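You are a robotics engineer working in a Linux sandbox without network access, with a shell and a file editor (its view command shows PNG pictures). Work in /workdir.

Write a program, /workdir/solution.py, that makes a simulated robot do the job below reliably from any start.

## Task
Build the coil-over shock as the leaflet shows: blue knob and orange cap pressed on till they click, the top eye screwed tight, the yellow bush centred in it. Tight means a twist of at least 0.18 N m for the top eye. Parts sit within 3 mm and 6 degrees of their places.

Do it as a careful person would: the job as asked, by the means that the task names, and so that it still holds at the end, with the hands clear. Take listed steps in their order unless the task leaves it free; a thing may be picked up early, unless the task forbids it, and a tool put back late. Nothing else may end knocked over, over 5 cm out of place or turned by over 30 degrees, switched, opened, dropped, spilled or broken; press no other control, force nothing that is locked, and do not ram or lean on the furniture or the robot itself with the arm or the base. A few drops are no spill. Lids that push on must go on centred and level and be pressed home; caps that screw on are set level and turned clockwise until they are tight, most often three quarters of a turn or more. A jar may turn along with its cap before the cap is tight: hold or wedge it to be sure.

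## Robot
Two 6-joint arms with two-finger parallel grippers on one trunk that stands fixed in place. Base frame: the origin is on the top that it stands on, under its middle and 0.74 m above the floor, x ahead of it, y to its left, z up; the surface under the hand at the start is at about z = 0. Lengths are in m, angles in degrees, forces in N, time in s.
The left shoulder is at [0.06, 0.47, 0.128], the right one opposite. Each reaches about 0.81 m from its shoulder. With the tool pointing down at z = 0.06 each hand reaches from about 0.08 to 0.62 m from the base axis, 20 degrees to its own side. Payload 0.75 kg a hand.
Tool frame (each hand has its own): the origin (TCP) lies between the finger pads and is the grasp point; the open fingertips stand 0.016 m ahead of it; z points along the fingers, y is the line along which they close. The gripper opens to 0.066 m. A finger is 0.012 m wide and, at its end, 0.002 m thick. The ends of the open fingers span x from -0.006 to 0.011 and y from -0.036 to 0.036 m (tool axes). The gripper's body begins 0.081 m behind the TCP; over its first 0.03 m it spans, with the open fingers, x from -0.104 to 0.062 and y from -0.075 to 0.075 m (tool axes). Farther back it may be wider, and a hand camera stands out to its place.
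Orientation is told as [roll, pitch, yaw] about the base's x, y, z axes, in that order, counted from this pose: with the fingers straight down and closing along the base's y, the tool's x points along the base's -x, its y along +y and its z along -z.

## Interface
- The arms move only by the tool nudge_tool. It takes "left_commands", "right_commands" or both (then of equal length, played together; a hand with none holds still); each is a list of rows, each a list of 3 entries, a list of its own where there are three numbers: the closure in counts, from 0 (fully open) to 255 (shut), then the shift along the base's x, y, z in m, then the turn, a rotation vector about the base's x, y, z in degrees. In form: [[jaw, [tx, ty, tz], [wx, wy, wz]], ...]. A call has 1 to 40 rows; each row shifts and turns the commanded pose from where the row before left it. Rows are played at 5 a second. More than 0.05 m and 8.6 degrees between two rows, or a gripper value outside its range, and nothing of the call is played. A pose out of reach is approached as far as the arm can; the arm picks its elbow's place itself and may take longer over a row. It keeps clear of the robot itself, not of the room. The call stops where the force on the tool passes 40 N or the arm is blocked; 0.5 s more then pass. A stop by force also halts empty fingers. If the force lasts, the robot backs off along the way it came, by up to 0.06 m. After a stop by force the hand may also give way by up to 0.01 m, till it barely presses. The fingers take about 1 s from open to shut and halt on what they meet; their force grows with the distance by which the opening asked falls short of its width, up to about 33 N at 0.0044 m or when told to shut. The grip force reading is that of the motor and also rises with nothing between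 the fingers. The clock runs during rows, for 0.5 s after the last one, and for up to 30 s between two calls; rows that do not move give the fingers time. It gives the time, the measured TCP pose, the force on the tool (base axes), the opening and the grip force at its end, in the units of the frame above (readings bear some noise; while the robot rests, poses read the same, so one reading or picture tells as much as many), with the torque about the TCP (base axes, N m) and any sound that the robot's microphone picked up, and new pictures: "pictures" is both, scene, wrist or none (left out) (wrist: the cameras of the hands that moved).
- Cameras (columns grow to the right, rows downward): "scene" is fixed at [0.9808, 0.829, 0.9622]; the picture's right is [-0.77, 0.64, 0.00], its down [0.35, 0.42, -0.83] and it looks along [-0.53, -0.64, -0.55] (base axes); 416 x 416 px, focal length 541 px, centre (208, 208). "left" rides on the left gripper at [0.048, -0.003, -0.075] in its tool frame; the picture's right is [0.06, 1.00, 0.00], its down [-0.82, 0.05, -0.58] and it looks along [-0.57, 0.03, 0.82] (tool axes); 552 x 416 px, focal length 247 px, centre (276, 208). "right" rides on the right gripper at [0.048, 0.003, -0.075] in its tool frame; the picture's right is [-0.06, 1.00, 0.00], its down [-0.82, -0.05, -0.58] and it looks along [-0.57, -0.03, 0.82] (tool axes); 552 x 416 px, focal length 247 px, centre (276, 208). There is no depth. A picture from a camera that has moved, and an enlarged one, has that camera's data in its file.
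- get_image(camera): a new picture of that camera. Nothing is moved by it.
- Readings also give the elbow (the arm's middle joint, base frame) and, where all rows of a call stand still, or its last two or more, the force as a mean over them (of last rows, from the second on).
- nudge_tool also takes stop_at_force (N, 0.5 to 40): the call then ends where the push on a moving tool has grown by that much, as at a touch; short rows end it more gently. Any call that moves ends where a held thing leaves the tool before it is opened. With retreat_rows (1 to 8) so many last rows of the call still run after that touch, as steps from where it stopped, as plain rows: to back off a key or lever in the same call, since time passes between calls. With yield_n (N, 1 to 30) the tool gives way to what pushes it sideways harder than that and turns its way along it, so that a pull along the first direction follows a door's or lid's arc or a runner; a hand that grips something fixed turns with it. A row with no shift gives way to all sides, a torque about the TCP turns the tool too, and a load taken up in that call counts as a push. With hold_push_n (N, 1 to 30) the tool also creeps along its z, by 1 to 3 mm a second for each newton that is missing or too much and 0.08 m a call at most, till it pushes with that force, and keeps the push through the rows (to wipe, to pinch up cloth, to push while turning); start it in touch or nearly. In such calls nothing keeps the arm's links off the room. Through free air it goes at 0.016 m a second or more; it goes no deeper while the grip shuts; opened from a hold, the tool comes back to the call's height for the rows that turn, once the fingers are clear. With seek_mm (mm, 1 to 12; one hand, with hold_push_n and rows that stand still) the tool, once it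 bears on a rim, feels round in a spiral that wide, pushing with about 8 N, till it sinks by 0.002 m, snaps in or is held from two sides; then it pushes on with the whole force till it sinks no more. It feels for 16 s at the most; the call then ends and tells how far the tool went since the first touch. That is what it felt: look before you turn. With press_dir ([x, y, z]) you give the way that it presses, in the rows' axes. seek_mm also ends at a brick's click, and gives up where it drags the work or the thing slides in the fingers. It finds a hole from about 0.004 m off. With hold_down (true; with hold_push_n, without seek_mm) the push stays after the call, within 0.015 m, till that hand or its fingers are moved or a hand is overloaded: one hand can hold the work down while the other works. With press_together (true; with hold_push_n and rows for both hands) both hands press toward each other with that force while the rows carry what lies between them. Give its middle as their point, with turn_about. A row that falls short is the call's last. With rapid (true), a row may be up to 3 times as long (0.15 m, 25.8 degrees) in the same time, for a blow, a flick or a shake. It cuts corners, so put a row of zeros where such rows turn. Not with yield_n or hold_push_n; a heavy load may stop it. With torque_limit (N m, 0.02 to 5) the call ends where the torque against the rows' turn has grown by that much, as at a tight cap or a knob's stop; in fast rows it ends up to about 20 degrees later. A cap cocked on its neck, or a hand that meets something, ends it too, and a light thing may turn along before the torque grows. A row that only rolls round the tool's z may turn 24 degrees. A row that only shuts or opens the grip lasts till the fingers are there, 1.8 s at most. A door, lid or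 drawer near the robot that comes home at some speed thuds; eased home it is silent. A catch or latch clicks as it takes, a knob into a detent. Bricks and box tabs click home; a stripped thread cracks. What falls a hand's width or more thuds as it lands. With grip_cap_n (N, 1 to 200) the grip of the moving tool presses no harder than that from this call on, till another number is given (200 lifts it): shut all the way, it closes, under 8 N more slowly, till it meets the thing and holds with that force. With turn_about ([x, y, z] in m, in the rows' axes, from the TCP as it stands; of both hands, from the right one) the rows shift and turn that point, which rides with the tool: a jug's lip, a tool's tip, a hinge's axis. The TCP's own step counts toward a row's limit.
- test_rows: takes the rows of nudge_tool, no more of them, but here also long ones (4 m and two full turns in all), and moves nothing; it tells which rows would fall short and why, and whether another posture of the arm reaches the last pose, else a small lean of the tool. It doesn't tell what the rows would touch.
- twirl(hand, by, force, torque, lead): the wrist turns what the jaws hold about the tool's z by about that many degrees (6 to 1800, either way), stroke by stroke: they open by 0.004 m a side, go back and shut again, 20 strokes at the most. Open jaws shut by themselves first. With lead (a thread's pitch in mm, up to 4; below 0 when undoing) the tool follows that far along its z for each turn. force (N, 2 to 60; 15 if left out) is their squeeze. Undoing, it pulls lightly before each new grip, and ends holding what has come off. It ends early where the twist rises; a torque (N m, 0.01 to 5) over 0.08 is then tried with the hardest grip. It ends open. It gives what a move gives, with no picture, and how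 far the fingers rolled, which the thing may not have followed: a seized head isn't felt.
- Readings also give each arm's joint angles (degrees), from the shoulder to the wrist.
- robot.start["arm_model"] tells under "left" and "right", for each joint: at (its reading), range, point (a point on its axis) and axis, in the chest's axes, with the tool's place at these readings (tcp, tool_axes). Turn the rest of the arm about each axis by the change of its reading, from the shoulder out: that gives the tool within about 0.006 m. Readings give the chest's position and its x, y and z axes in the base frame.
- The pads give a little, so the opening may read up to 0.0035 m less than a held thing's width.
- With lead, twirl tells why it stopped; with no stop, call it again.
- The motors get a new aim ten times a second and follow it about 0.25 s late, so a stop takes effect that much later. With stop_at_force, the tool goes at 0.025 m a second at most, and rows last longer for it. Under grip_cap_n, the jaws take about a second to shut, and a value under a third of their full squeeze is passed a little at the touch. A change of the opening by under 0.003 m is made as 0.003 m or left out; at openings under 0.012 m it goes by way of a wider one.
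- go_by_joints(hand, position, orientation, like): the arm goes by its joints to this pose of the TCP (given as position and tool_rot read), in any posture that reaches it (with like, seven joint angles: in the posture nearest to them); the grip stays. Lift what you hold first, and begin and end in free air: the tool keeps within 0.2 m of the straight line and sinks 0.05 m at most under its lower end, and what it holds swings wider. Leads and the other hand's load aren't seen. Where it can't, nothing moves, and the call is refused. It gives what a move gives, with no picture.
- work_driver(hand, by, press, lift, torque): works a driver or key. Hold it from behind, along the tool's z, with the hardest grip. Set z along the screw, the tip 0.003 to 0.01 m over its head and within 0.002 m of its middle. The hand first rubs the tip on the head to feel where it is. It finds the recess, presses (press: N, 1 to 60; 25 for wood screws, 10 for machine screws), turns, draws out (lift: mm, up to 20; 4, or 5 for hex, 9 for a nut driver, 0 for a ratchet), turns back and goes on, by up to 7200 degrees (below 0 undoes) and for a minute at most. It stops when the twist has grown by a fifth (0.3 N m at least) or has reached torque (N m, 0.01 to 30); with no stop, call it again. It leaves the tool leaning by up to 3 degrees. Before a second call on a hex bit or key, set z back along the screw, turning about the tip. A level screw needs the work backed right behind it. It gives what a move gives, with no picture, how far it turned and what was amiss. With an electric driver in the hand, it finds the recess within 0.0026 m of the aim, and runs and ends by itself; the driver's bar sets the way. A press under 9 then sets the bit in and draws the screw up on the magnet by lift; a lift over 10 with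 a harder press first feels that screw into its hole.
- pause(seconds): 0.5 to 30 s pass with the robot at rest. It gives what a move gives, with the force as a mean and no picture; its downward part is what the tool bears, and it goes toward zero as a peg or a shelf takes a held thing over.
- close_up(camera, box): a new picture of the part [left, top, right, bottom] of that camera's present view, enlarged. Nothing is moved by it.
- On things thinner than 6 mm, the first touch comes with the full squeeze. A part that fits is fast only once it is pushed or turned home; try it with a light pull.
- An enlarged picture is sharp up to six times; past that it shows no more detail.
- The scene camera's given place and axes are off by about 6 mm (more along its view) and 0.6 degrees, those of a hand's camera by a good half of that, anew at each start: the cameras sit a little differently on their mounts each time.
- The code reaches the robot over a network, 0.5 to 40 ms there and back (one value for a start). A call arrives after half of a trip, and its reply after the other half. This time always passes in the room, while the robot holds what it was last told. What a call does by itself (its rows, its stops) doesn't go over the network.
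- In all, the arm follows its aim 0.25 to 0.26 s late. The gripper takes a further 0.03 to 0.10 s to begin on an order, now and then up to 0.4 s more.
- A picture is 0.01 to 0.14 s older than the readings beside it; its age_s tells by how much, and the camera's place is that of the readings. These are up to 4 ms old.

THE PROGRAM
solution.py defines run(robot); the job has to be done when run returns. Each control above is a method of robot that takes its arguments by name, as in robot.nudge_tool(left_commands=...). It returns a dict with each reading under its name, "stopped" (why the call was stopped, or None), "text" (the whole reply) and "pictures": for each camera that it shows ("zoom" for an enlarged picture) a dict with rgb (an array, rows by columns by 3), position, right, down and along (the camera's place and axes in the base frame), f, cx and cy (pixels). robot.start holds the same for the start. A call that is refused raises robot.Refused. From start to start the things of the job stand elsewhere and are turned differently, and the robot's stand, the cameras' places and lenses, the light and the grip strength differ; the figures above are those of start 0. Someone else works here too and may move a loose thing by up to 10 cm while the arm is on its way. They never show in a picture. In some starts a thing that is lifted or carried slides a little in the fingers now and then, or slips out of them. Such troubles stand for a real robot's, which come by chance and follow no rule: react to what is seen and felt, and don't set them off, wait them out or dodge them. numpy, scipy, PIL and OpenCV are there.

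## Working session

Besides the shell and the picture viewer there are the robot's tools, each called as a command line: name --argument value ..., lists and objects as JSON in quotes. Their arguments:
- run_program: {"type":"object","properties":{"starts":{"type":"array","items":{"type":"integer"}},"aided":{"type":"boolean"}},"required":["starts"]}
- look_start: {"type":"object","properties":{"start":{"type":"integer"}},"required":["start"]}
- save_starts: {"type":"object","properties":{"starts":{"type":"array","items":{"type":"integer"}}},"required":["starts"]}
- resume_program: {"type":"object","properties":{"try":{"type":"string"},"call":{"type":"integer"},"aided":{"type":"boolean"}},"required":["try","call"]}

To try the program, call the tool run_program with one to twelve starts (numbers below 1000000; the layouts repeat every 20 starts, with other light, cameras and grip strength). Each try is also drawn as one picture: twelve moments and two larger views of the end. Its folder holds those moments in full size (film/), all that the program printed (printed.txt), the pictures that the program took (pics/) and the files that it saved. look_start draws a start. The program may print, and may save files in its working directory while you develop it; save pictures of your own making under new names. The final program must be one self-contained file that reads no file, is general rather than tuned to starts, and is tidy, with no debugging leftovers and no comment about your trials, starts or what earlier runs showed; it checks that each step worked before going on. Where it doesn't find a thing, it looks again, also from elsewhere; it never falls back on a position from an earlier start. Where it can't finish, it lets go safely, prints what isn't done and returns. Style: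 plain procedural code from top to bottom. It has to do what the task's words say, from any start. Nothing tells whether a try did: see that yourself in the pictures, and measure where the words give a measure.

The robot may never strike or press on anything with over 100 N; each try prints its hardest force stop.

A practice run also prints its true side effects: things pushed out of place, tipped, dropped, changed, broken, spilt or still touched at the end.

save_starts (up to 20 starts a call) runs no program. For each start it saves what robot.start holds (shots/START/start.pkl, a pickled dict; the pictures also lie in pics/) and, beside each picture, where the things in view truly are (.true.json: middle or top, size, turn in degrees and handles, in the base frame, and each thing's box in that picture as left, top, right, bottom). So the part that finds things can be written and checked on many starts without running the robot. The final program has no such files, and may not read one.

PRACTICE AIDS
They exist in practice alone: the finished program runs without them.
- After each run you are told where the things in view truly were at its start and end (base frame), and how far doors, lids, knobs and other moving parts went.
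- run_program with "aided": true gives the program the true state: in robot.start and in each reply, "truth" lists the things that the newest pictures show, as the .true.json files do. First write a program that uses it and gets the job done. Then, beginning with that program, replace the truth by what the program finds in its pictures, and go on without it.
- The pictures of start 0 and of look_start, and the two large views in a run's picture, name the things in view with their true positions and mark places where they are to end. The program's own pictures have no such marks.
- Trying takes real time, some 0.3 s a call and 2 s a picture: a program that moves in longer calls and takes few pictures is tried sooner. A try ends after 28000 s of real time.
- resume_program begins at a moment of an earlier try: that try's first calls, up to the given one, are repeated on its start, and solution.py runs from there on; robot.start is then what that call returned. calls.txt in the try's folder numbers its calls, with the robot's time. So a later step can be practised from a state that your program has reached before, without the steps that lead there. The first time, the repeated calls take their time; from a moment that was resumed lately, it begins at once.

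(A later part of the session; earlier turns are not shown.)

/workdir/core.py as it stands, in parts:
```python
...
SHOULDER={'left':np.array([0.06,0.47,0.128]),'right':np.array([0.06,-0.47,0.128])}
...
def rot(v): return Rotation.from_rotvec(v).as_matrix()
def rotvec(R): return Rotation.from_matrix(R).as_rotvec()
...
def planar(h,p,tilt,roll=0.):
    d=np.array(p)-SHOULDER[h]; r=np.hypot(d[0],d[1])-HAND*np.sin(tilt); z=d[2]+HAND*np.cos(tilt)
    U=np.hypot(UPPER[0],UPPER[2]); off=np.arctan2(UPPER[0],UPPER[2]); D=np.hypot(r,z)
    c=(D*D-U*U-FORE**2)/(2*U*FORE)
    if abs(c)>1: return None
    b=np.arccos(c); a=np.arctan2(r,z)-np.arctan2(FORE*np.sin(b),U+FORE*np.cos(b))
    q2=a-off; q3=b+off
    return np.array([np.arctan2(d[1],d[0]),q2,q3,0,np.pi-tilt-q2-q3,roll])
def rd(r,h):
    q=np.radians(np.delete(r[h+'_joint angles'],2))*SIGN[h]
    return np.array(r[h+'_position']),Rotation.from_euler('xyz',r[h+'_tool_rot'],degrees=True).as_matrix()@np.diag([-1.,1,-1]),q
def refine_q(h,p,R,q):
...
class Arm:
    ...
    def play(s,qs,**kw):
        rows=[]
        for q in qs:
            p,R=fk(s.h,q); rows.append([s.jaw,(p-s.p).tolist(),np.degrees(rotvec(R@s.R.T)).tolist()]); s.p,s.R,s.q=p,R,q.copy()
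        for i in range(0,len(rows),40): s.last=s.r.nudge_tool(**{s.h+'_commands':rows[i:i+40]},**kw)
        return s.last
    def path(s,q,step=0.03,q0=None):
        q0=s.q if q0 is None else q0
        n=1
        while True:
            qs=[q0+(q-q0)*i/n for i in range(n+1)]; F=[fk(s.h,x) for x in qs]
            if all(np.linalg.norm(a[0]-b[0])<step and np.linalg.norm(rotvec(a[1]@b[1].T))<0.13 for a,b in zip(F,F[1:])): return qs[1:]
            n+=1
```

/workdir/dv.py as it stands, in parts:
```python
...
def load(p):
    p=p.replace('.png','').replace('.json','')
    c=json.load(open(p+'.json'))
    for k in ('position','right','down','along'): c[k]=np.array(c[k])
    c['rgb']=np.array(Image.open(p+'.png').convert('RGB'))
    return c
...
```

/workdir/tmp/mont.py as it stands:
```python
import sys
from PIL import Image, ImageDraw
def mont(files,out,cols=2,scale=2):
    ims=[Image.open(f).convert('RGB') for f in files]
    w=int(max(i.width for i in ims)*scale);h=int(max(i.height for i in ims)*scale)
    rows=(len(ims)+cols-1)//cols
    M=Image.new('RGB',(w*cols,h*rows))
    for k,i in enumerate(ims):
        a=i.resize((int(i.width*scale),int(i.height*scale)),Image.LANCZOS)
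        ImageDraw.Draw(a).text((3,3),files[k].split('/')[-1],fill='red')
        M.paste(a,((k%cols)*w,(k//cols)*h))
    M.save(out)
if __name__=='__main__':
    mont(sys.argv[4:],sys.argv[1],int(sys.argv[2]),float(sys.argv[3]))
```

View /workdir/tmp/a.png

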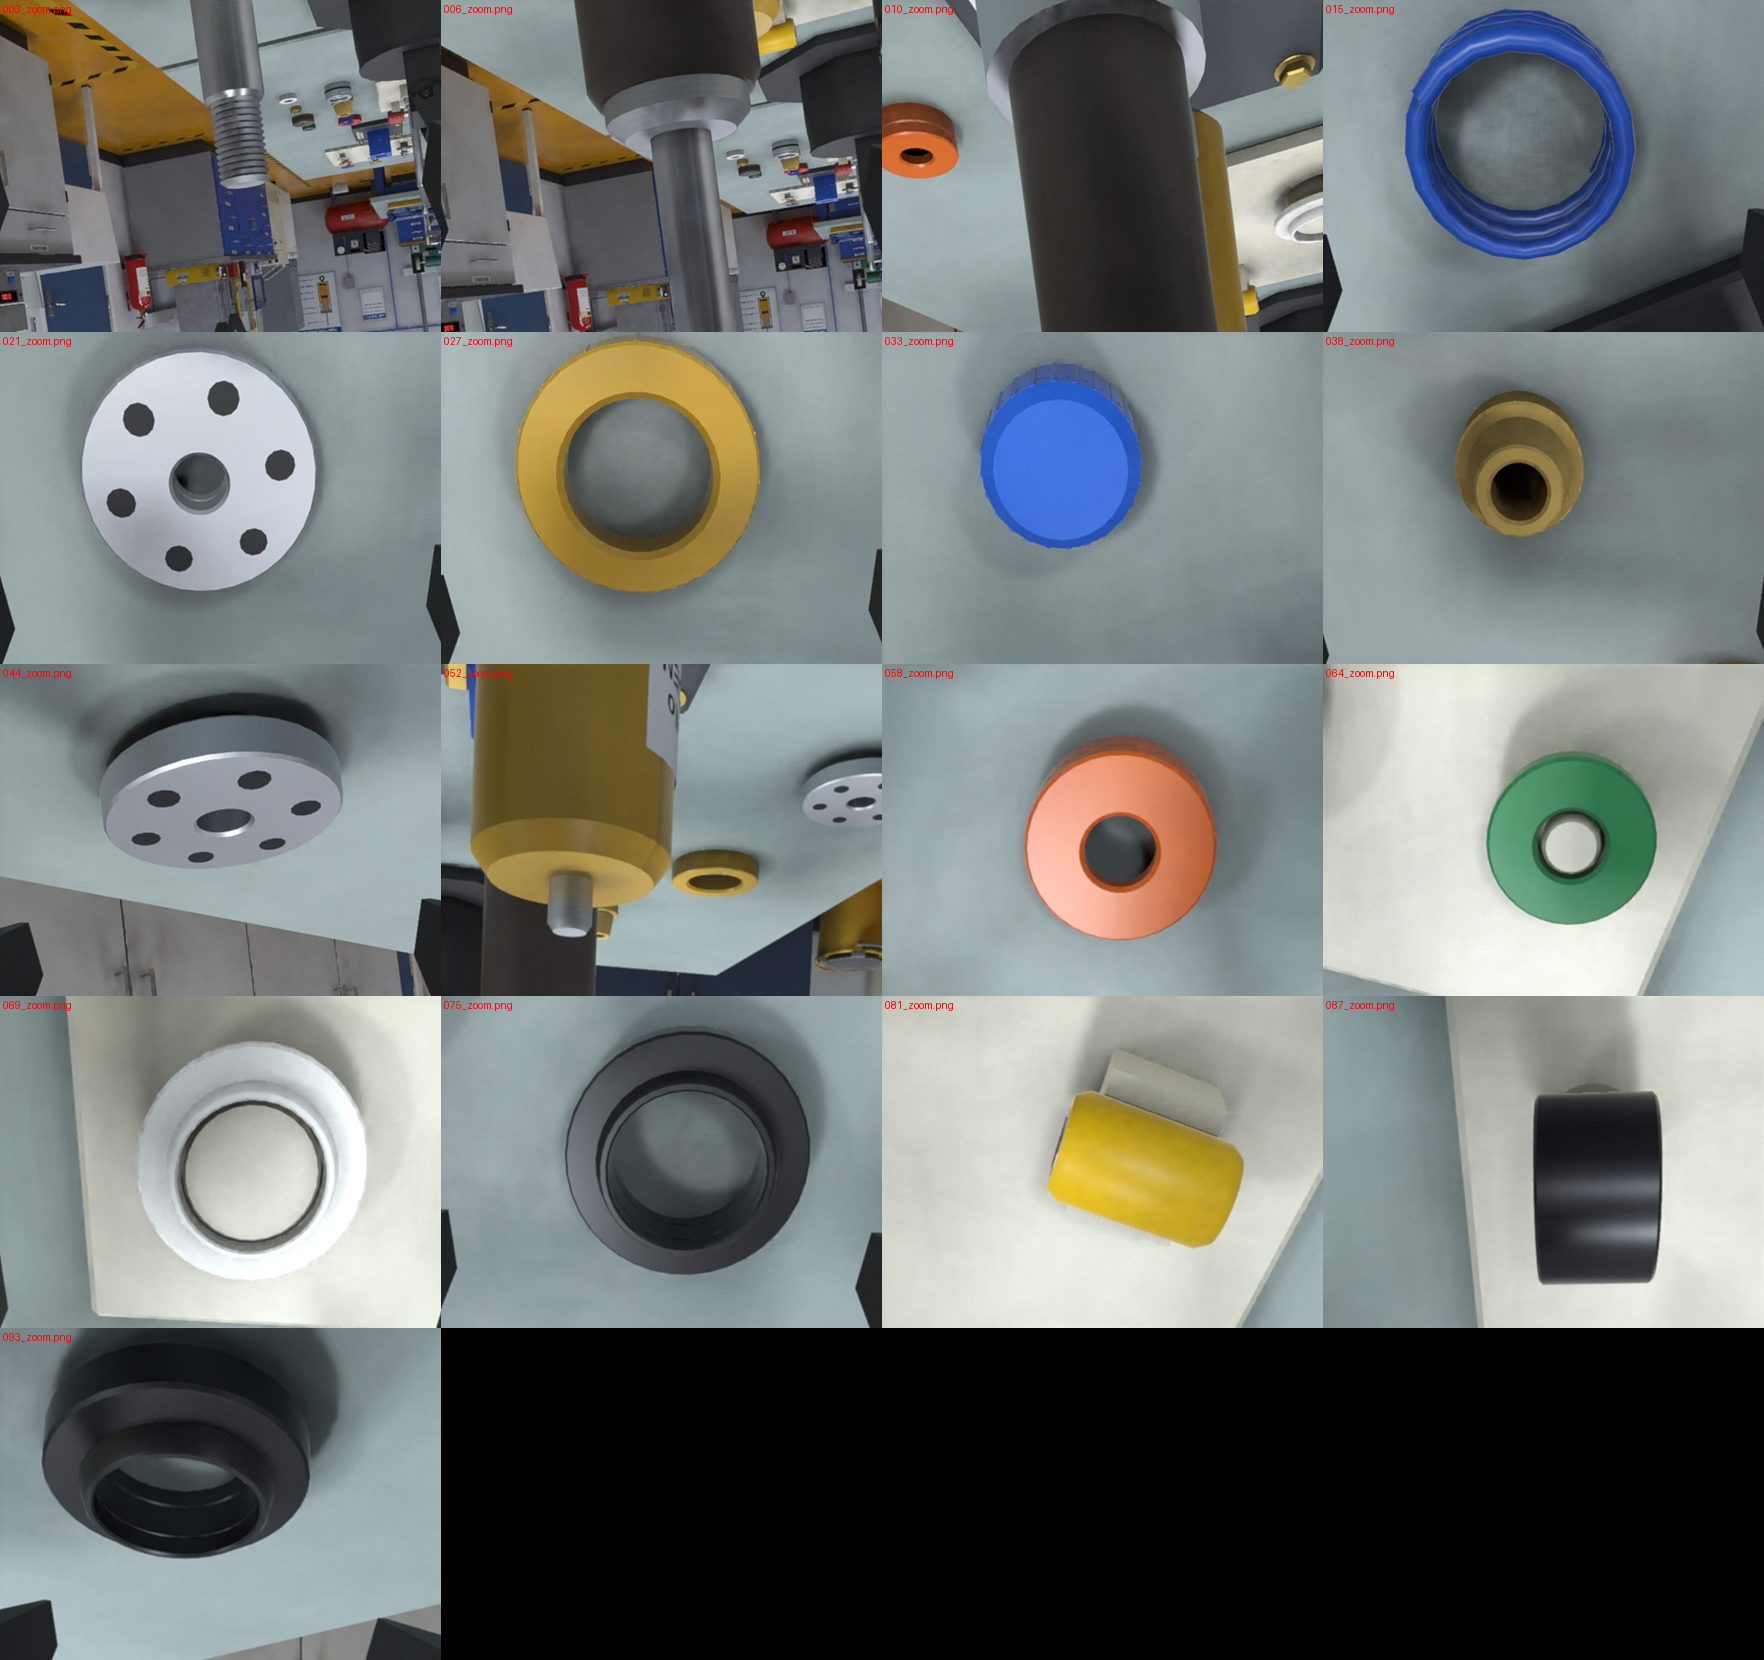

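```bash
cd /workdir; cat > vis.py <<'E'
import numpy as np, cv2
from core import rot, rotvec, rz, ry
def unit(v): return v/np.linalg.norm(v,axis=-1,keepdims=True)
def pose(R=None,t=(0,0,0)):
    T=np.eye(4); T[:3,:3]=np.eye(3) if R is None else R; T[:3,3]=t; return T
def inv(T): return pose(T[:3,:3].T,-T[:3,:3].T@T[:3,3])
def xf(T,P): return np.asarray(P)@T[:3,:3].T+T[:3,3]
def nudge(T,d): return pose(rot(d[3:])@T[:3,:3],T[:3,3]+d[:3])
def view(c):
    R=np.array([c['right'],c['down'],c['along']]).T; U,_,V=np.linalg.svd(R)
    return dict(rgb=c['rgb'].astype(np.float32),T=pose(U@V,c['position']),f=c['f'],c=np.array([c['cx'],c['cy']])-0.5)
def project(v,P):
    Q=xf(inv(v['T']),P); z=np.maximum(Q[...,2:],1e-4); return v['c']+v['f']*Q[...,:2]/z,Q[...,2]
def lathe(points,T=None): return dict(profile=np.array(points,float).reshape(-1,2)/1000,T=np.eye(4) if T is None else T)
def cast(bodies,origin,D):
    """distance along unit rays to the first surface"""
    best=np.full(len(D),np.inf)
    for b in bodies:
        if 'profile' not in b: continue
        o=xf(inv(b['T']),origin); d=D@b['T'][:3,:3]
        (r0,z0),(r1,z1)=b['profile'].T,np.roll(b['profile'],-1,0).T
        flat=np.abs(z1-z0)<1e-6; k=(r1-r0)/np.where(flat,1,z1-z0); dz=d[:,2:]
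        a=r0+k*(o[2]-z0); s=k*dz
        A=(d[:,:2]**2).sum(1,keepdims=True)-s*s; B=(d[:,:2]@o[:2])[:,None]-a*s; C=o[:2]@o[:2]-a*a
        with np.errstate(all='ignore'):
            root=np.sqrt(B*B-A*C)
            for t in ((-B-root)/A,(-B+root)/A):
                z=o[2]+t*dz; ok=~flat&(t>0)&((z-z0)*(z-z1)<=0)&(r0+r1>0)
                best=np.minimum(best,np.where(ok,t,np.inf).min(1))
            t=(z0-o[2])/dz; r=np.hypot(o[0]+t*d[:,:1],o[1]+t*d[:,1:2])
            best=np.minimum(best,np.where(flat&(t>0)&((r-r0)*(r-r1)<=0),t,np.inf).min(1))
    return best
def body_edges(b,eye,step):
    P,D,I=[],[],[]
    if 'lines' in b:
        for i,(a,c) in enumerate(b['lines']):
            n=max(2,int(np.linalg.norm(c-a)/step)); P.append(a+np.outer((np.arange(n)+.5)/n,c-a)); D.append(np.tile(unit(c-a),(n,1))); I.append(np.tile([i,0.],(n,1)))
        return np.vstack(P),np.vstack(D),np.vstack(I)
    o=xf(inv(b['T']),eye); rho,az=np.hypot(o[0],o[1]),np.arctan2(o[1],o[0]); pr=b['profile']
    for i,((r,z),(r1,z1)) in enumerate(zip(pr,np.roll(pr,-1,0))):
        if r>0:
            n=max(10,int(2*np.pi*r/step)); a=az+(np.arange(n)+.5)*2*np.pi/n
            P.append(np.c_[r*np.cos(a),r*np.sin(a),np.full(n,z)]); D.append(np.c_[-np.sin(a),np.cos(a),np.zeros(n)]); I.append(np.tile([i,0.],(n,1)))
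        if abs(z1-z)>0.5*step and r+r1>0:
            c=(r+(r1-r)/(z1-z)*(o[2]-z))/max(rho,1e-6)
            for a in ((az+np.arccos(c),az-np.arccos(c)) if abs(c)<1 else ()):
                n=max(1,int(abs(z1-z)/step)); s=(np.arange(n)+.5)/n
                p0,p1=np.array([r*np.cos(a),r*np.sin(a),z]),np.array([r1*np.cos(a),r1*np.sin(a),z1])
                P.append(p0+np.outer(s,p1-p0)); D.append(np.tile(unit(p1-p0),(n,1))); I.append(np.c_[np.full(n,i),s])
    return xf(b['T'],np.vstack(P)),np.vstack(D)@b['T'][:3,:3].T,np.vstack(I)
def edges(v,model,T,others=(),spacing=5.):
    eye=xf(inv(T),v['T'][:3,3]); px=max(np.linalg.norm(eye-model.get('middle',0)),0.03)/v['f']
    E=[body_edges(b,eye,spacing*px) for b in model['bodies']]
    P,D=np.vstack([e[0] for e in E]),np.vstack([e[1] for e in E]); I=np.vstack([np.c_[np.full(len(e[2]),k),e[2]] for k,e in enumerate(E)])
    uv,z=project(v,xf(T,P)); h,w=v['rgb'].shape[:2]
    ok=(z>0.02)&(uv>3).all(1)&(uv<[w-4,h-4]).all(1); P,D,I=P[ok],D[ok],I[ok]
    V=P-eye; dist=np.linalg.norm(V,axis=1); N=np.cross(V/dist[:,None],D); sine=np.linalg.norm(N,axis=1); N/=sine[:,None]+1e-9
    a,b,m=[cast(model['bodies'],eye,unit(V+s*N)) for s in (2e-4,-2e-4,0)]
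    ok=(m>dist-0.001)&(sine>0.15)
    for om,oT in others: ok&=cast(om['bodies'],xf(inv(oT),v['T'][:3,3]),unit(V)@(inv(oT)@T)[:3,:3].T)>dist
    side=np.isinf(a).astype(int)-np.isinf(b)
    N*=np.where(side<0,-1,1)[:,None]
    return dict(P=P[ok],D=D[ok],N=N[ok],outline=(side!=0)[ok],id=I[ok])
def image_edges(v,E,T):
    X=xf(T,E['P']); uv,z=project(v,X); t=unit(project(v,X+1e-4*E['D']@T[:3,:3].T)[0]-uv); n=np.c_[-t[:,1],t[:,0]]
    n*=np.sign(((project(v,X+1e-4*E['N']@T[:3,:3].T)[0]-uv)*n).sum(1))[:,None]
    g=np.c_[n,-(n*(uv-v['c'])).sum(1)/v['f']]*(v['f']/z)[:,None]@v['T'][:3,:3].T
    return uv,n,np.c_[g,np.cross(X-T[:3,3],g)]
def sample(img,uv):
    uv=np.asarray(uv,np.float32); m=uv.reshape(len(uv),-1,2)
    return cv2.remap(img,m[...,0],m[...,1],cv2.INTER_LINEAR,borderMode=cv2.BORDER_REPLICATE).reshape(uv.shape[:-1]+img.shape[2:])
def peaks(v,uv,n,reach):
    k=np.arange(-reach-2,reach+3.); t=np.c_[n[:,1],-n[:,0]]
    if 'soft' not in v: v['soft']=cv2.GaussianBlur(v['rgb'],(0,0),0.7)
    S=sample(v['soft'],uv[:,None,None]+k[None,:,None,None]*n[:,None,None]+np.array([-1.5,0,1.5])[None,None,:,None]*t[:,None,None]).mean(2)
    G=np.linalg.norm(S[:,2:]-S[:,:-2],axis=2); a,b,c=G[:,:-2],G[:,1:-1],G[:,2:]
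    rel=(b/(S[:,2:-2].mean(2)+40))**2
    return k[2:-2]+np.clip(0.5*(a-c)/np.minimum(a-2*b+c,-1e-6),-.5,.5),np.where((b>a)&(b>=c),rel/(rel+0.08**2),0)
def settle(J,d,s,W,x0,x,sigmas):
    for sg in sigmas:
        w=s*np.exp(-0.5*((d-(J@x)[:,None])/sg)**2); tot=w.sum(1); target=(w*d).sum(1)/(tot+1e-9); k=tot/(tot+0.15)/(3*sg)**2
        H=(J.T*k)@J; x=np.linalg.solve(H+W,J.T@(k*target)+W@x0)
    return x,H,(s*np.exp(-0.5*((d-(J@x)[:,None])/1.0)**2)).max(1)
def shifts(v,uv,n,reach,count):
    if 'grad' not in v:
        L=np.log(cv2.GaussianBlur(v['rgb'],(0,0),1.5)+40); gx,gy=cv2.Sobel(L,-1,1,0)/8,cv2.Sobel(L,-1,0,1)/8
        G=np.dstack([(gx*gx-gy*gy).sum(2),(2*gx*gy).sum(2)]); v['grad']=G/(np.linalg.norm(G,axis=2,keepdims=True)+0.02**2)
    pick=np.linspace(0,len(uv)-1,min(len(uv),250)).astype(int); uv,n=uv[pick],n[pick]
    k=np.arange(-reach,reach+1,max(1.5,reach/25)); S=np.stack(np.meshgrid(k,k),-1)
    G=sample(v['grad'],uv[:,None,None]+S); score=(G[...,0]*(n[:,0]**2-n[:,1]**2)[:,None,None]+G[...,1]*(2*n[:,0]*n[:,1])[:,None,None]).mean(0).astype(np.float32)
    top=np.argwhere(score==cv2.dilate(score,np.ones((3,3)))); top=top[np.argsort(-score[tuple(top.T)])[:count]]
    return S[tuple(top.T)]
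def fit(v,model,T0,cov,others=(),start=None,search=True,tries=3):
    """pose of a model near T0 (prior covariance cov of shift and turn about its origin)"""
    W=np.linalg.inv(cov); T=T0 if start is None else start; E=edges(v,model,T,others)
    if len(E['P'])<12: return None
    starts=[T]
    if search:
        uv,n,J=image_edges(v,E,T); reach=np.clip(2.5*np.sqrt(np.percentile(((J@cov)*J).sum(1),80)),4,90)
        starts=[nudge(T,np.linalg.solve(J.T@J/25+W,J.T@(n@s)/25)) for s in shifts(v,uv,n,reach,tries)]
    best=None
    for T in starts:
        for reach,sigmas in ((12,(5,4,3,2.5,2)),(6,(2.5,2,1.5,1.2,1)),(4,(1.2,1,.8,.7,.7))):
            E=edges(v,model,T,others)
            if len(E['P'])<12: break
            uv,n,J=image_edges(v,E,T); d,s=peaks(v,uv,n,reach)
            x0=np.r_[T0[:3,3]-T[:3,3],rotvec(T0[:3,:3]@T[:3,:3].T)]
            x,H,hit=settle(J,d,s,W,x0,np.zeros(6),sigmas); T=nudge(T,x)
        else:
            wt=np.where(E['outline'],2.,1.); off=(x-x0)@W@(x-x0)
            r=dict(T=T,H=H,score=(hit@wt)/wt.sum(),off=off,E=E,n=len(hit),hit=hit)
            if best is None or r['score']-0.003*off>best['score']-0.003*best['off']: best=r
    return best
def spread(mm,deg): return np.diag(np.r_[np.broadcast_to(mm,3)/1000,np.radians(np.broadcast_to(deg,3))]**2)
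def draw(v,items,scale=2,img=None):
    im=cv2.resize(v['rgb'].astype(np.uint8),None,fx=scale,fy=scale,interpolation=cv2.INTER_CUBIC) if img is None else img
    for model,T in items:
        E=edges(v,model,T); uv,_=project(v,xf(T,E['P']))
        for p,o in zip(uv,E['outline']): cv2.circle(im,tuple(np.round(((p+.5)*scale-.5)*16).astype(int).tolist()),14,(255,0,255) if o else (255,0,0),-1,cv2.LINE_AA,4)
    return im
E
cat > shapes.py <<'E'
import numpy as np
from vis import *
PROFILE={
'preload ring':[17,1,18,0,27.5,0,27.5,12,18.5,12,17,10.5],
'thrust seat':[17,1,18,0,27,0,27,4,20.5,4,20.5,7.5,19,9,18,9,17,8],
'spring coupler':[17,0,19,0,20.5,1.5,20.5,5,27,5,27,13,20.5,13,20.5,16.5,19,18,17,18],
'body cap':[6.5,0,16.5,0,16.5,11.5,16,12,7.5,12,6.5,11],
'travel packer':[6.5,0,15,0,15,5,7.5,5,6.5,4],
'bump cone':[6.5,0,15,0,15,12,12,12,9.5,30,7.5,30,6.5,29],
'top perch':[6.5,0,19,0,20.5,1.5,20.5,5,27,5,27,13,7.5,13,6.5,12],
'adjuster knob':[0,0,12,0,12,13,10,15,0,15],
'eye bush':[0,-15,8,-15,10,-12,10,12,8,15,0,15],
}
MODEL={k:dict(bodies=[lathe(p)]) for k,p in PROFILE.items()}
POST=[0,47,20,47,20,74.5,16.5,76,16.5,161,14,164,14,167,11,170,6,170,6,240.5,5,242,5,257,4,258,0,258]
RES=[0,50,18,50,18,119,15,122,4,122,4,128,3,129,0,129]
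E
cat > tmp/t1.py <<'E'
import sys; sys.path.insert(0,'/workdir')
import pickle,time
from shapes import *
from PIL import Image
out=pickle.load(open('runs/008_start10/out.pkl','rb'))
ims=[]
for name,(h,c,z,txt,X) in out.items():
    key={'perch side':'top perch','coupler side':'spring coupler'}.get(name,name)
    if key not in MODEL or key=='eye bush': continue
    m=MODEL[key]; v=view(z); H=m['bodies'][0]['profile'][:,1].max()
    t0=time.time(); r=fit(v,m,pose(None,X-[0,0,H/2]),spread(8,5)); 
    print(name,'%.2f'%r['score'],r['n'],((r['T'][:3,3]-X+[0,0,H/2])*1000).round(1),np.degrees(rotvec(r['T'][:3,:3])).round(1),'%.2fs'%(time.time()-t0))
    ims.append(draw(v,[(m,r['T'])],1.5)[:600,110:710])
while len(ims)%4: ims.append(ims[0]*0)
Image.fromarray(np.vstack([np.hstack(ims[i:i+4]) for i in range(0,len(ims),4)])).resize((1800,1350),Image.LANCZOS).save('tmp/a.png')
E
python3 tmp/t1.py
```

```text
top perch 0.72 316 [ 1.4 -6.2 -4.4] [-0.8 -1.2 -0. ] 0.10s
preload ring 0.67 510 [-1.3 -7.5  0.3] [-0.9 -1.1  0. ] 0.07s
adjuster knob 0.71 278 [ 3.2 -7.6 -2.8] [-0.8 -0.8 -0. ] 0.05s
bump cone 0.47 339 [-3.2 -7.7  0.5] [-2.   0.2  0. ] 0.07s
perch side 0.64 318 [-0.4 -0.5 -7.7] [-3.1 -2.6  0. ] 0.07s
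body cap 0.60 476 [3.  1.7 7.9] [-0.2 -2.6 -0. ] 0.07s
travel packer 0.54 316 [5.6 0.2 2.9] [ 0.  -3.7 -0. ] 0.06s
thrust seat 0.37 769 [ 7.7 -1.6  3.7] [-2.6 -2.4  0. ] 0.10s
spring coupler 0.52 668 [4.5 4.1 1.3] [-0.7 -3.9  0. ] 0.09s
coupler side 0.38 600 [-8.8 -5.2 -0.1] [-0.8  2.5 -0. ] 0.09s
```

View /workdir/tmp/a.png

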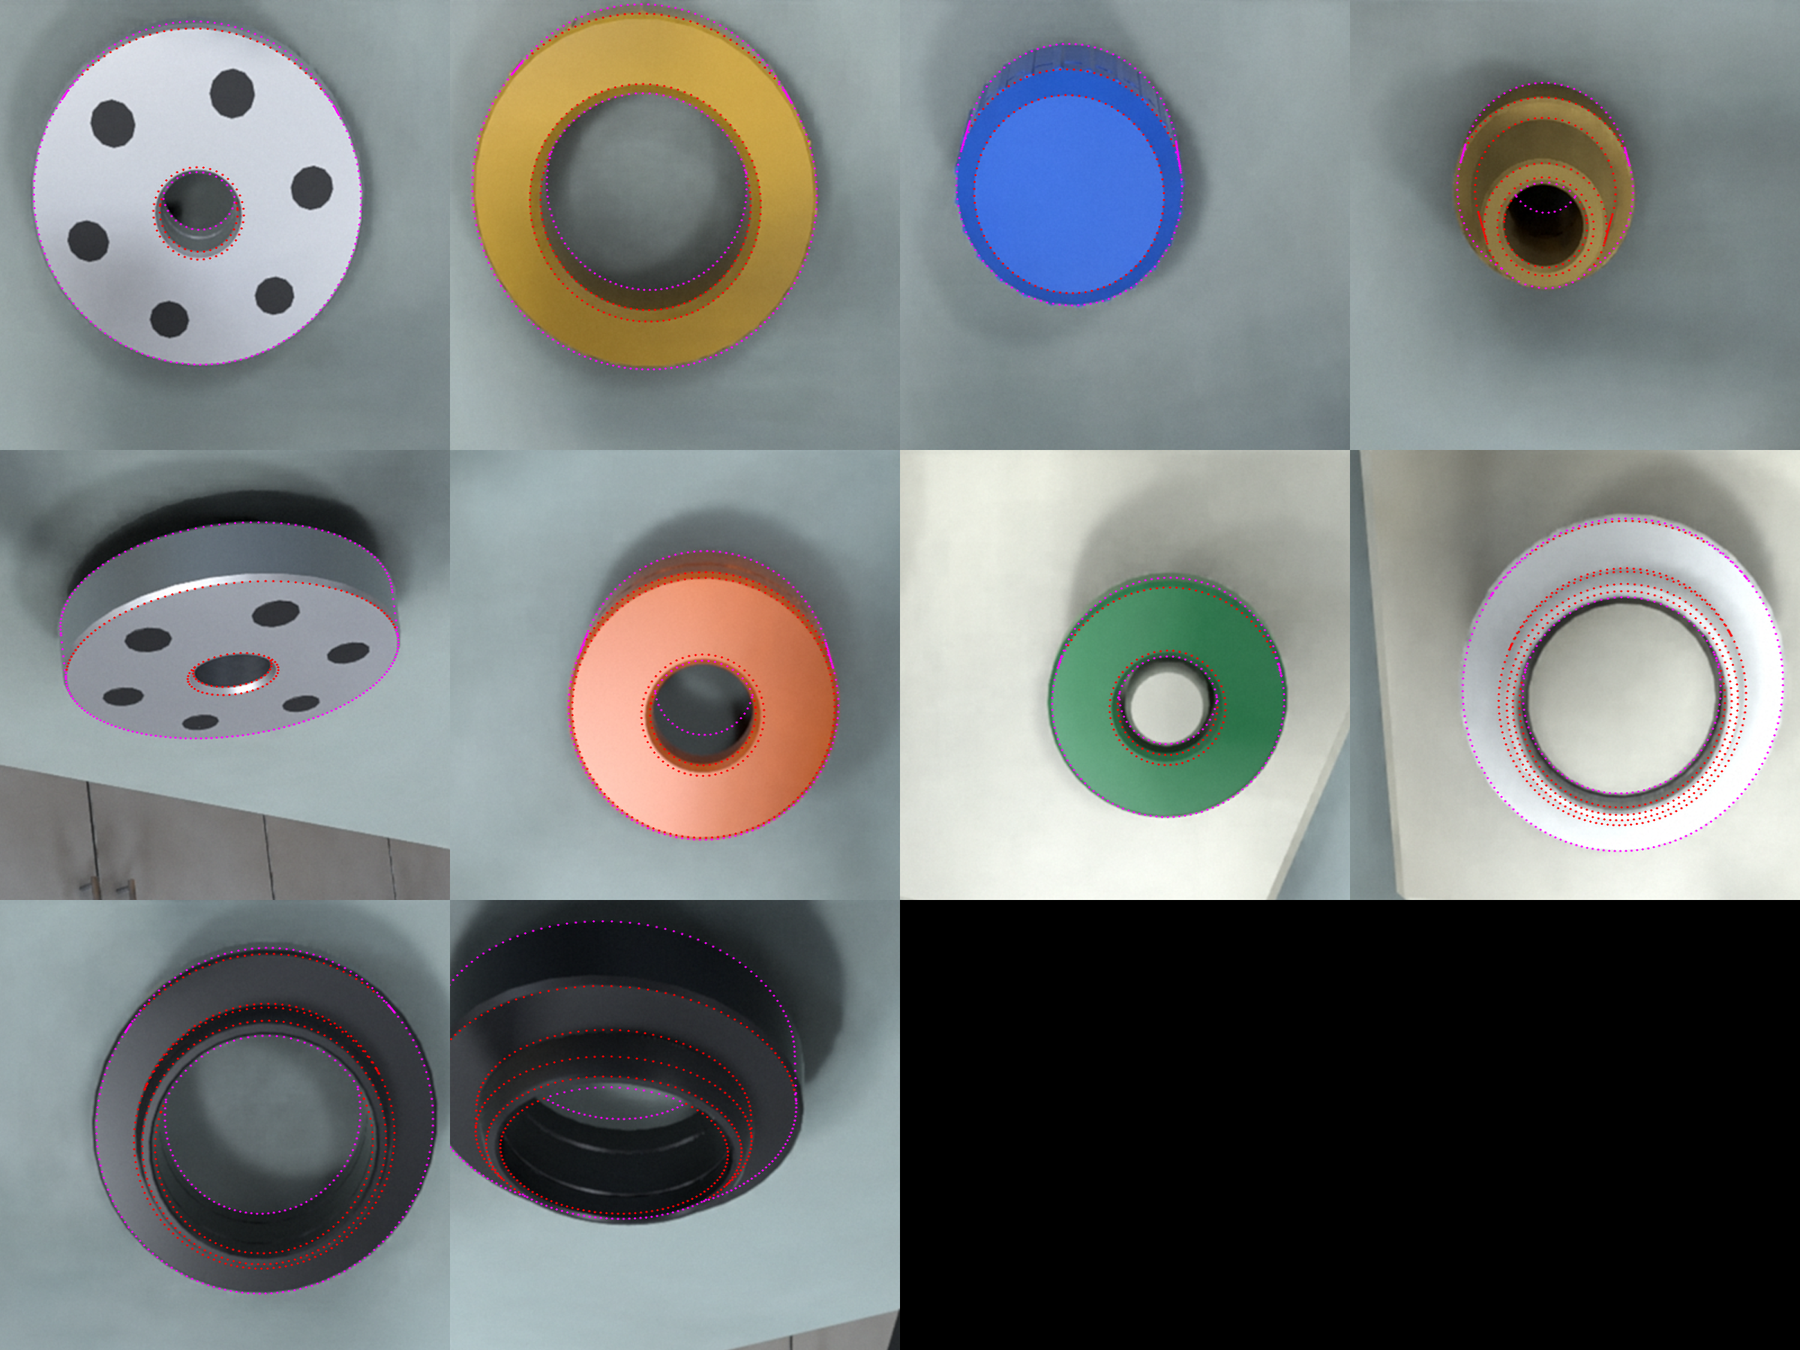

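```bash
cd /workdir; cat > solution.py <<'E'
import sys,time,pickle; sys.path.insert(0,'/workdir')
from core import *
def run(robot):
    rng=np.random.default_rng(int(robot.start['pictures']['scene']['f']*10))
    A={h:Arm(robot,h) for h in ('left','right')}; out=[]
    def go(h,q):
        a=A[h]; r=a.play(a.path(q,0.04)+[q],pictures='wrist'); out.append((h,r['pictures'][h],{k:v for k,v in r.items() if k not in('pictures','text')},q))
    def P(h,az,r,z,t,roll=0):
        az=np.radians(az)*(1 if h=='right' else -1)
        return planar(h,SHOULDER[h]*[1,1,0]+[r*np.cos(az),r*np.sin(az),z],np.radians(t),np.radians(roll))
    for h in A: A[h].play(A[h].path(P(h,0,0.25,0.33,0),0.04))
    sc=[robot.get_image(camera='scene')['pictures']['scene']]
    c=sc[0]
    for X,w in (([0.16,0,0.12],0.2),([0.16,0.25,0],0.22),([0.16,-0.25,0],0.22)):
        d=np.array(X)-c['position']; z=d@c['along']; u,v=c['cx']+c['f']*(d@c['right'])/z, c['cy']+c['f']*(d@c['down'])/z; w=w*c['f']/z
        u,v=np.clip([u,v],w,416-w); sc.append(robot.close_up(camera='scene',box=[u-w,v-w,u+w,v+w])['pictures']['zoom'])
    for h in A:
        go(h,P(h,45,0.3,0.3,0)); go(h,P(h,70,0.4,0.32,0)); go(h,P(h,75,0.5,0.33,25)); go(h,P(h,70,0.42,0.33,15,40)); go(h,P(h,75,0.3,0.3,0))
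        n=0
        while n<10:
            t=rng.uniform(0,55); q=P(h,rng.uniform(55,80),rng.uniform(0.2,0.33),rng.uniform(0.15,0.15+0.15*(1-t/70)),t,rng.uniform(-60,60) if t<25 else 0)
            if q is None or q[2]>np.radians(160) or q[1]<np.radians(-70): continue
            go(h,q); n+=1
        A[h].play(A[h].path(P(h,70,0.3,0.33,0),0.04)+A[h].path(P(h,0,0.25,0.33,0),0.04,P(h,70,0.3,0.33,0)))
    pickle.dump(dict(hand=out,scene=sc,truth=robot.start['truth']),open('out.pkl','wb'))
E
```

```text
(no output)
```

run_program --starts '[0,3,12,17]' --aided true

```text
start 0: the program ran to its end; ended at 73 s after 38 calls; force stops 0; side effects: none; picture: runs/009_start0/film.png
truly, at the start (base frame, m): preload ring middle [0.315, -0.33, 0.006], turned 99.0 degrees; thrust seat middle [0.014, 0.165, 0.027], turned 87.0 degrees; helper spring middle [0.149, -0.219, 0.014], turned 95.0 degrees; spring coupler middle [0.198, 0.22, 0.009], turned 73.0 degrees; travel packer middle [0.09, 0.16, 0.025], turned 87.0 degrees; bump cone middle [0.222, -0.31, 0.015], turned 108.0 degrees; main spring middle [0.016, -0.194, 0.051], turned 52.0 degrees; top perch middle [0.148, -0.304, 0.007], turned 74.0 degrees; eye bush middle [0.084, 0.261, 0.032], turned 87.0 degrees; body cap middle [0.258, 0.045, 0.006], turned 125.0 degrees; top eye middle [0.004, 0.265, 0.046], turned 87.0 degrees; adjuster knob middle [0.317, -0.226, 0.008], turned 107.0 degrees
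truly, at the end (base frame, m): preload ring middle [0.315, -0.33, 0.006], turned 99.0 degrees; thrust seat middle [0.014, 0.165, 0.027], turned 87.0 degrees; helper spring middle [0.149, -0.219, 0.014], turned 95.0 degrees; spring coupler middle [0.198, 0.22, 0.009], turned 73.0 degrees; travel packer middle [0.09, 0.16, 0.025], turned 87.0 degrees; bump cone middle [0.222, -0.31, 0.015], turned 108.0 degrees; main spring middle [0.016, -0.194, 0.051], turned 52.0 degrees; top perch middle [0.148, -0.304, 0.007], turned 74.0 degrees; eye bush middle [0.084, 0.261, 0.032], turned 87.0 degrees; body cap middle [0.258, 0.045, 0.006], turned 125.0 degrees; top eye middle [0.004, 0.265, 0.046], turned 87.0 degrees; adjuster knob middle [0.317, -0.226, 0.008], turned 107.0 degrees

start 3: the program ran to its end; ended at 65 s after 38 calls; force stops 0; side effects: none; picture: runs/009_start3/film.png
truly, at the start (base frame, m): preload ring middle [0.166, 0.216, 0.006], turned -54.0 degrees; thrust seat middle [0.25, -0.12, 0.027], turned -81.0 degrees; helper spring middle [0.275, 0.116, 0.014], turned -81.0 degrees; spring coupler middle [0.003, -0.236, 0.009], turned -123.0 degrees; travel packer middle [0.175, -0.132, 0.025], turned -81.0 degrees; bump cone middle [0.19, 0.418, 0.015], turned -126.0 degrees; main spring middle [0.303, 0.266, 0.051], turned -96.0 degrees; top perch middle [0.164, 0.316, 0.007], turned -104.0 degrees; eye bush middle [0.202, -0.229, 0.032], turned -81.0 degrees; body cap middle [0.028, -0.133, 0.006], turned -94.0 degrees; top eye middle [0.281, -0.216, 0.046], turned -81.0 degrees; adjuster knob middle [0.071, 0.182, 0.008], turned -115.0 degrees; leaflet middle [0.48, 0.054, 0.133], turned -95.0 degrees; spring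 board middle [0.228, -0.174, 0.014], turned -81.0 degrees
truly, at the end (base frame, m): preload ring middle [0.166, 0.216, 0.006], turned -54.0 degrees; thrust seat middle [0.25, -0.12, 0.027], turned -81.0 degrees; helper spring middle [0.275, 0.116, 0.014], turned -81.0 degrees; spring coupler middle [0.003, -0.236, 0.009], turned -123.0 degrees; travel packer middle [0.175, -0.132, 0.025], turned -81.0 degrees; bump cone middle [0.19, 0.418, 0.015], turned -126.0 degrees; main spring middle [0.303, 0.266, 0.051], turned -96.0 degrees; top perch middle [0.164, 0.316, 0.007], turned -104.0 degrees; eye bush middle [0.202, -0.229, 0.032], turned -81.0 degrees; body cap middle [0.028, -0.133, 0.006], turned -94.0 degrees; top eye middle [0.281, -0.216, 0.046], turned -81.0 degrees; adjuster knob middle [0.071, 0.182, 0.008], turned -115.0 degrees; spring board middle [0.228, -0.174, 0.014], turned -81.0 degrees

start 12: the program ran to its end; ended at 67 s after 38 calls; force stops 0; side effects: none; picture: runs/009_start12/film.png
truly, at the start (base frame, m): preload ring middle [0.072, 0.275, 0.006], turned -105.0 degrees; thrust seat middle [0.295, -0.229, 0.027], turned -88.0 degrees; helper spring middle [0.266, 0.096, 0.014], turned -120.0 degrees; spring coupler middle [0.058, -0.335, 0.009], turned -66.0 degrees; travel packer middle [0.219, -0.232, 0.025], turned -88.0 degrees; bump cone middle [0.224, 0.295, 0.015], turned -87.0 degrees; main spring middle [0.279, 0.207, 0.051], turned -96.0 degrees; top perch middle [0.125, 0.158, 0.007], turned -96.0 degrees; eye bush middle [0.233, -0.331, 0.032], turned -88.0 degrees; body cap middle [0.078, -0.255, 0.006], turned -127.0 degrees; top eye middle [0.313, -0.328, 0.046], turned -88.0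 degrees; adjuster knob middle [0.158, 0.066, 0.008], turned -92.0 degrees; spring board middle [0.266, -0.28, 0.014], turned -88.0 degrees; leaflet middle [0.503, -0.007, 0.133], turned -94.0 degrees
truly, at the end (base frame, m): preload ring middle [0.072, 0.275, 0.006], turned -105.0 degrees; thrust seat middle [0.295, -0.229, 0.027], turned -88.0 degrees; helper spring middle [0.266, 0.096, 0.014], turned -120.0 degrees; spring coupler middle [0.058, -0.335, 0.009], turned -66.0 degrees; travel packer middle [0.219, -0.232, 0.025], turned -88.0 degrees; bump cone middle [0.224, 0.295, 0.015], turned -87.0 degrees; main spring middle [0.279, 0.207, 0.051], turned -96.0 degrees; top perch middle [0.125, 0.158, 0.007], turned -96.0 degrees; eye bush middle [0.233, -0.331, 0.032], turned -88.0 degrees; body cap middle [0.078, -0.255, 0.006], turned -127.0 degrees; top eye middle [0.313, -0.328, 0.046], turned -88.0 degrees; adjuster knob middle [0.158, 0.066, 0.008], turned -92.0 degrees; spring board middle [0.266, -0.28, 0.014], turned -88.0 degrees

start 17: the program ran to its end; ended at 70 s after 38 calls; force stops 0; side effects: none; picture: runs/009_start17/film.png
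truly, at the start (base frame, m): preload ring middle [0.295, -0.327, 0.006], turned 116.0 degrees; thrust seat middle [0.006, 0.163, 0.027], turned 91.0 degrees; helper spring middle [0.184, -0.213, 0.014], turned 99.0 degrees; spring coupler middle [0.233, 0.247, 0.009], turned 97.0 degrees; travel packer middle [0.082, 0.165, 0.025], turned 91.0 degrees; bump cone middle [0.24, -0.403, 0.015], turned 105.0 degrees; main spring middle [0.017, -0.327, 0.051], turned 65.0 degrees; top perch middle [0.136, -0.329, 0.007], turned 72.0 degrees; eye bush middle [0.069, 0.264, 0.032], turned 91.0 degrees; body cap middle [0.331, 0.056, 0.006], turned 97.0 degrees; top eye middle [-0.011, 0.263, 0.046], turned 91.0 degrees; adjuster knob middle [0.222, -0.117, 0.008], turned 105.0 degrees
truly, at the end (base frame, m): preload ring middle [0.295, -0.327, 0.006], turned 116.0 degrees; thrust seat middle [0.006, 0.163, 0.027], turned 91.0 degrees; helper spring middle [0.184, -0.213, 0.014], turned 99.0 degrees; spring coupler middle [0.233, 0.247, 0.009], turned 97.0 degrees; travel packer middle [0.082, 0.165, 0.025], turned 91.0 degrees; bump cone middle [0.24, -0.403, 0.015], turned 105.0 degrees; main spring middle [0.017, -0.327, 0.051], turned 65.0 degrees; top perch middle [0.136, -0.329, 0.007], turned 72.0 degrees; eye bush middle [0.069, 0.264, 0.032], turned 91.0 degrees; body cap middle [0.331, 0.056, 0.006], turned 97.0 degrees; top eye middle [-0.011, 0.263, 0.046], turned 91.0 degrees; adjuster knob middle [0.222, -0.117, 0.008], turned 105.0 degrees
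```

```bash
cd /workdir; ls runs; python3 tmp/mont.py tmp/a.png 5 0.6 $(ls runs/010_start3/pics/*right.png | tail -15)
```

```text
002_start1
003_start3
004_start16
005_start10
006_start10
007_start10
008_start10
009_start0
009_start12
009_start17
009_start3ls: cannot access 'runs/010_start3/pics/*right.png': No such file or directory
Traceback (most recent call last):
  File "/workdir/tmp/mont.py", line 14, in <module>
    mont(sys.argv[4:],sys.argv[1],int(sys.argv[2]),float(sys.argv[3]))
    ~~~~^^^^^^^^^^^^^^^^^^^^^^^^^^^^^^^^^^^^^^^^^^^^^^^^^^^^^^^^^^^^^^
  File "/workdir/tmp/mont.py", line 5, in mont
    w=int(max(i.width for i in ims)*scale);h=int(max(i.height for i in ims)*scale)
          ~~~^^^^^^^^^^^^^^^^^^^^^^
ValueError: max() iterable argument is empty
```

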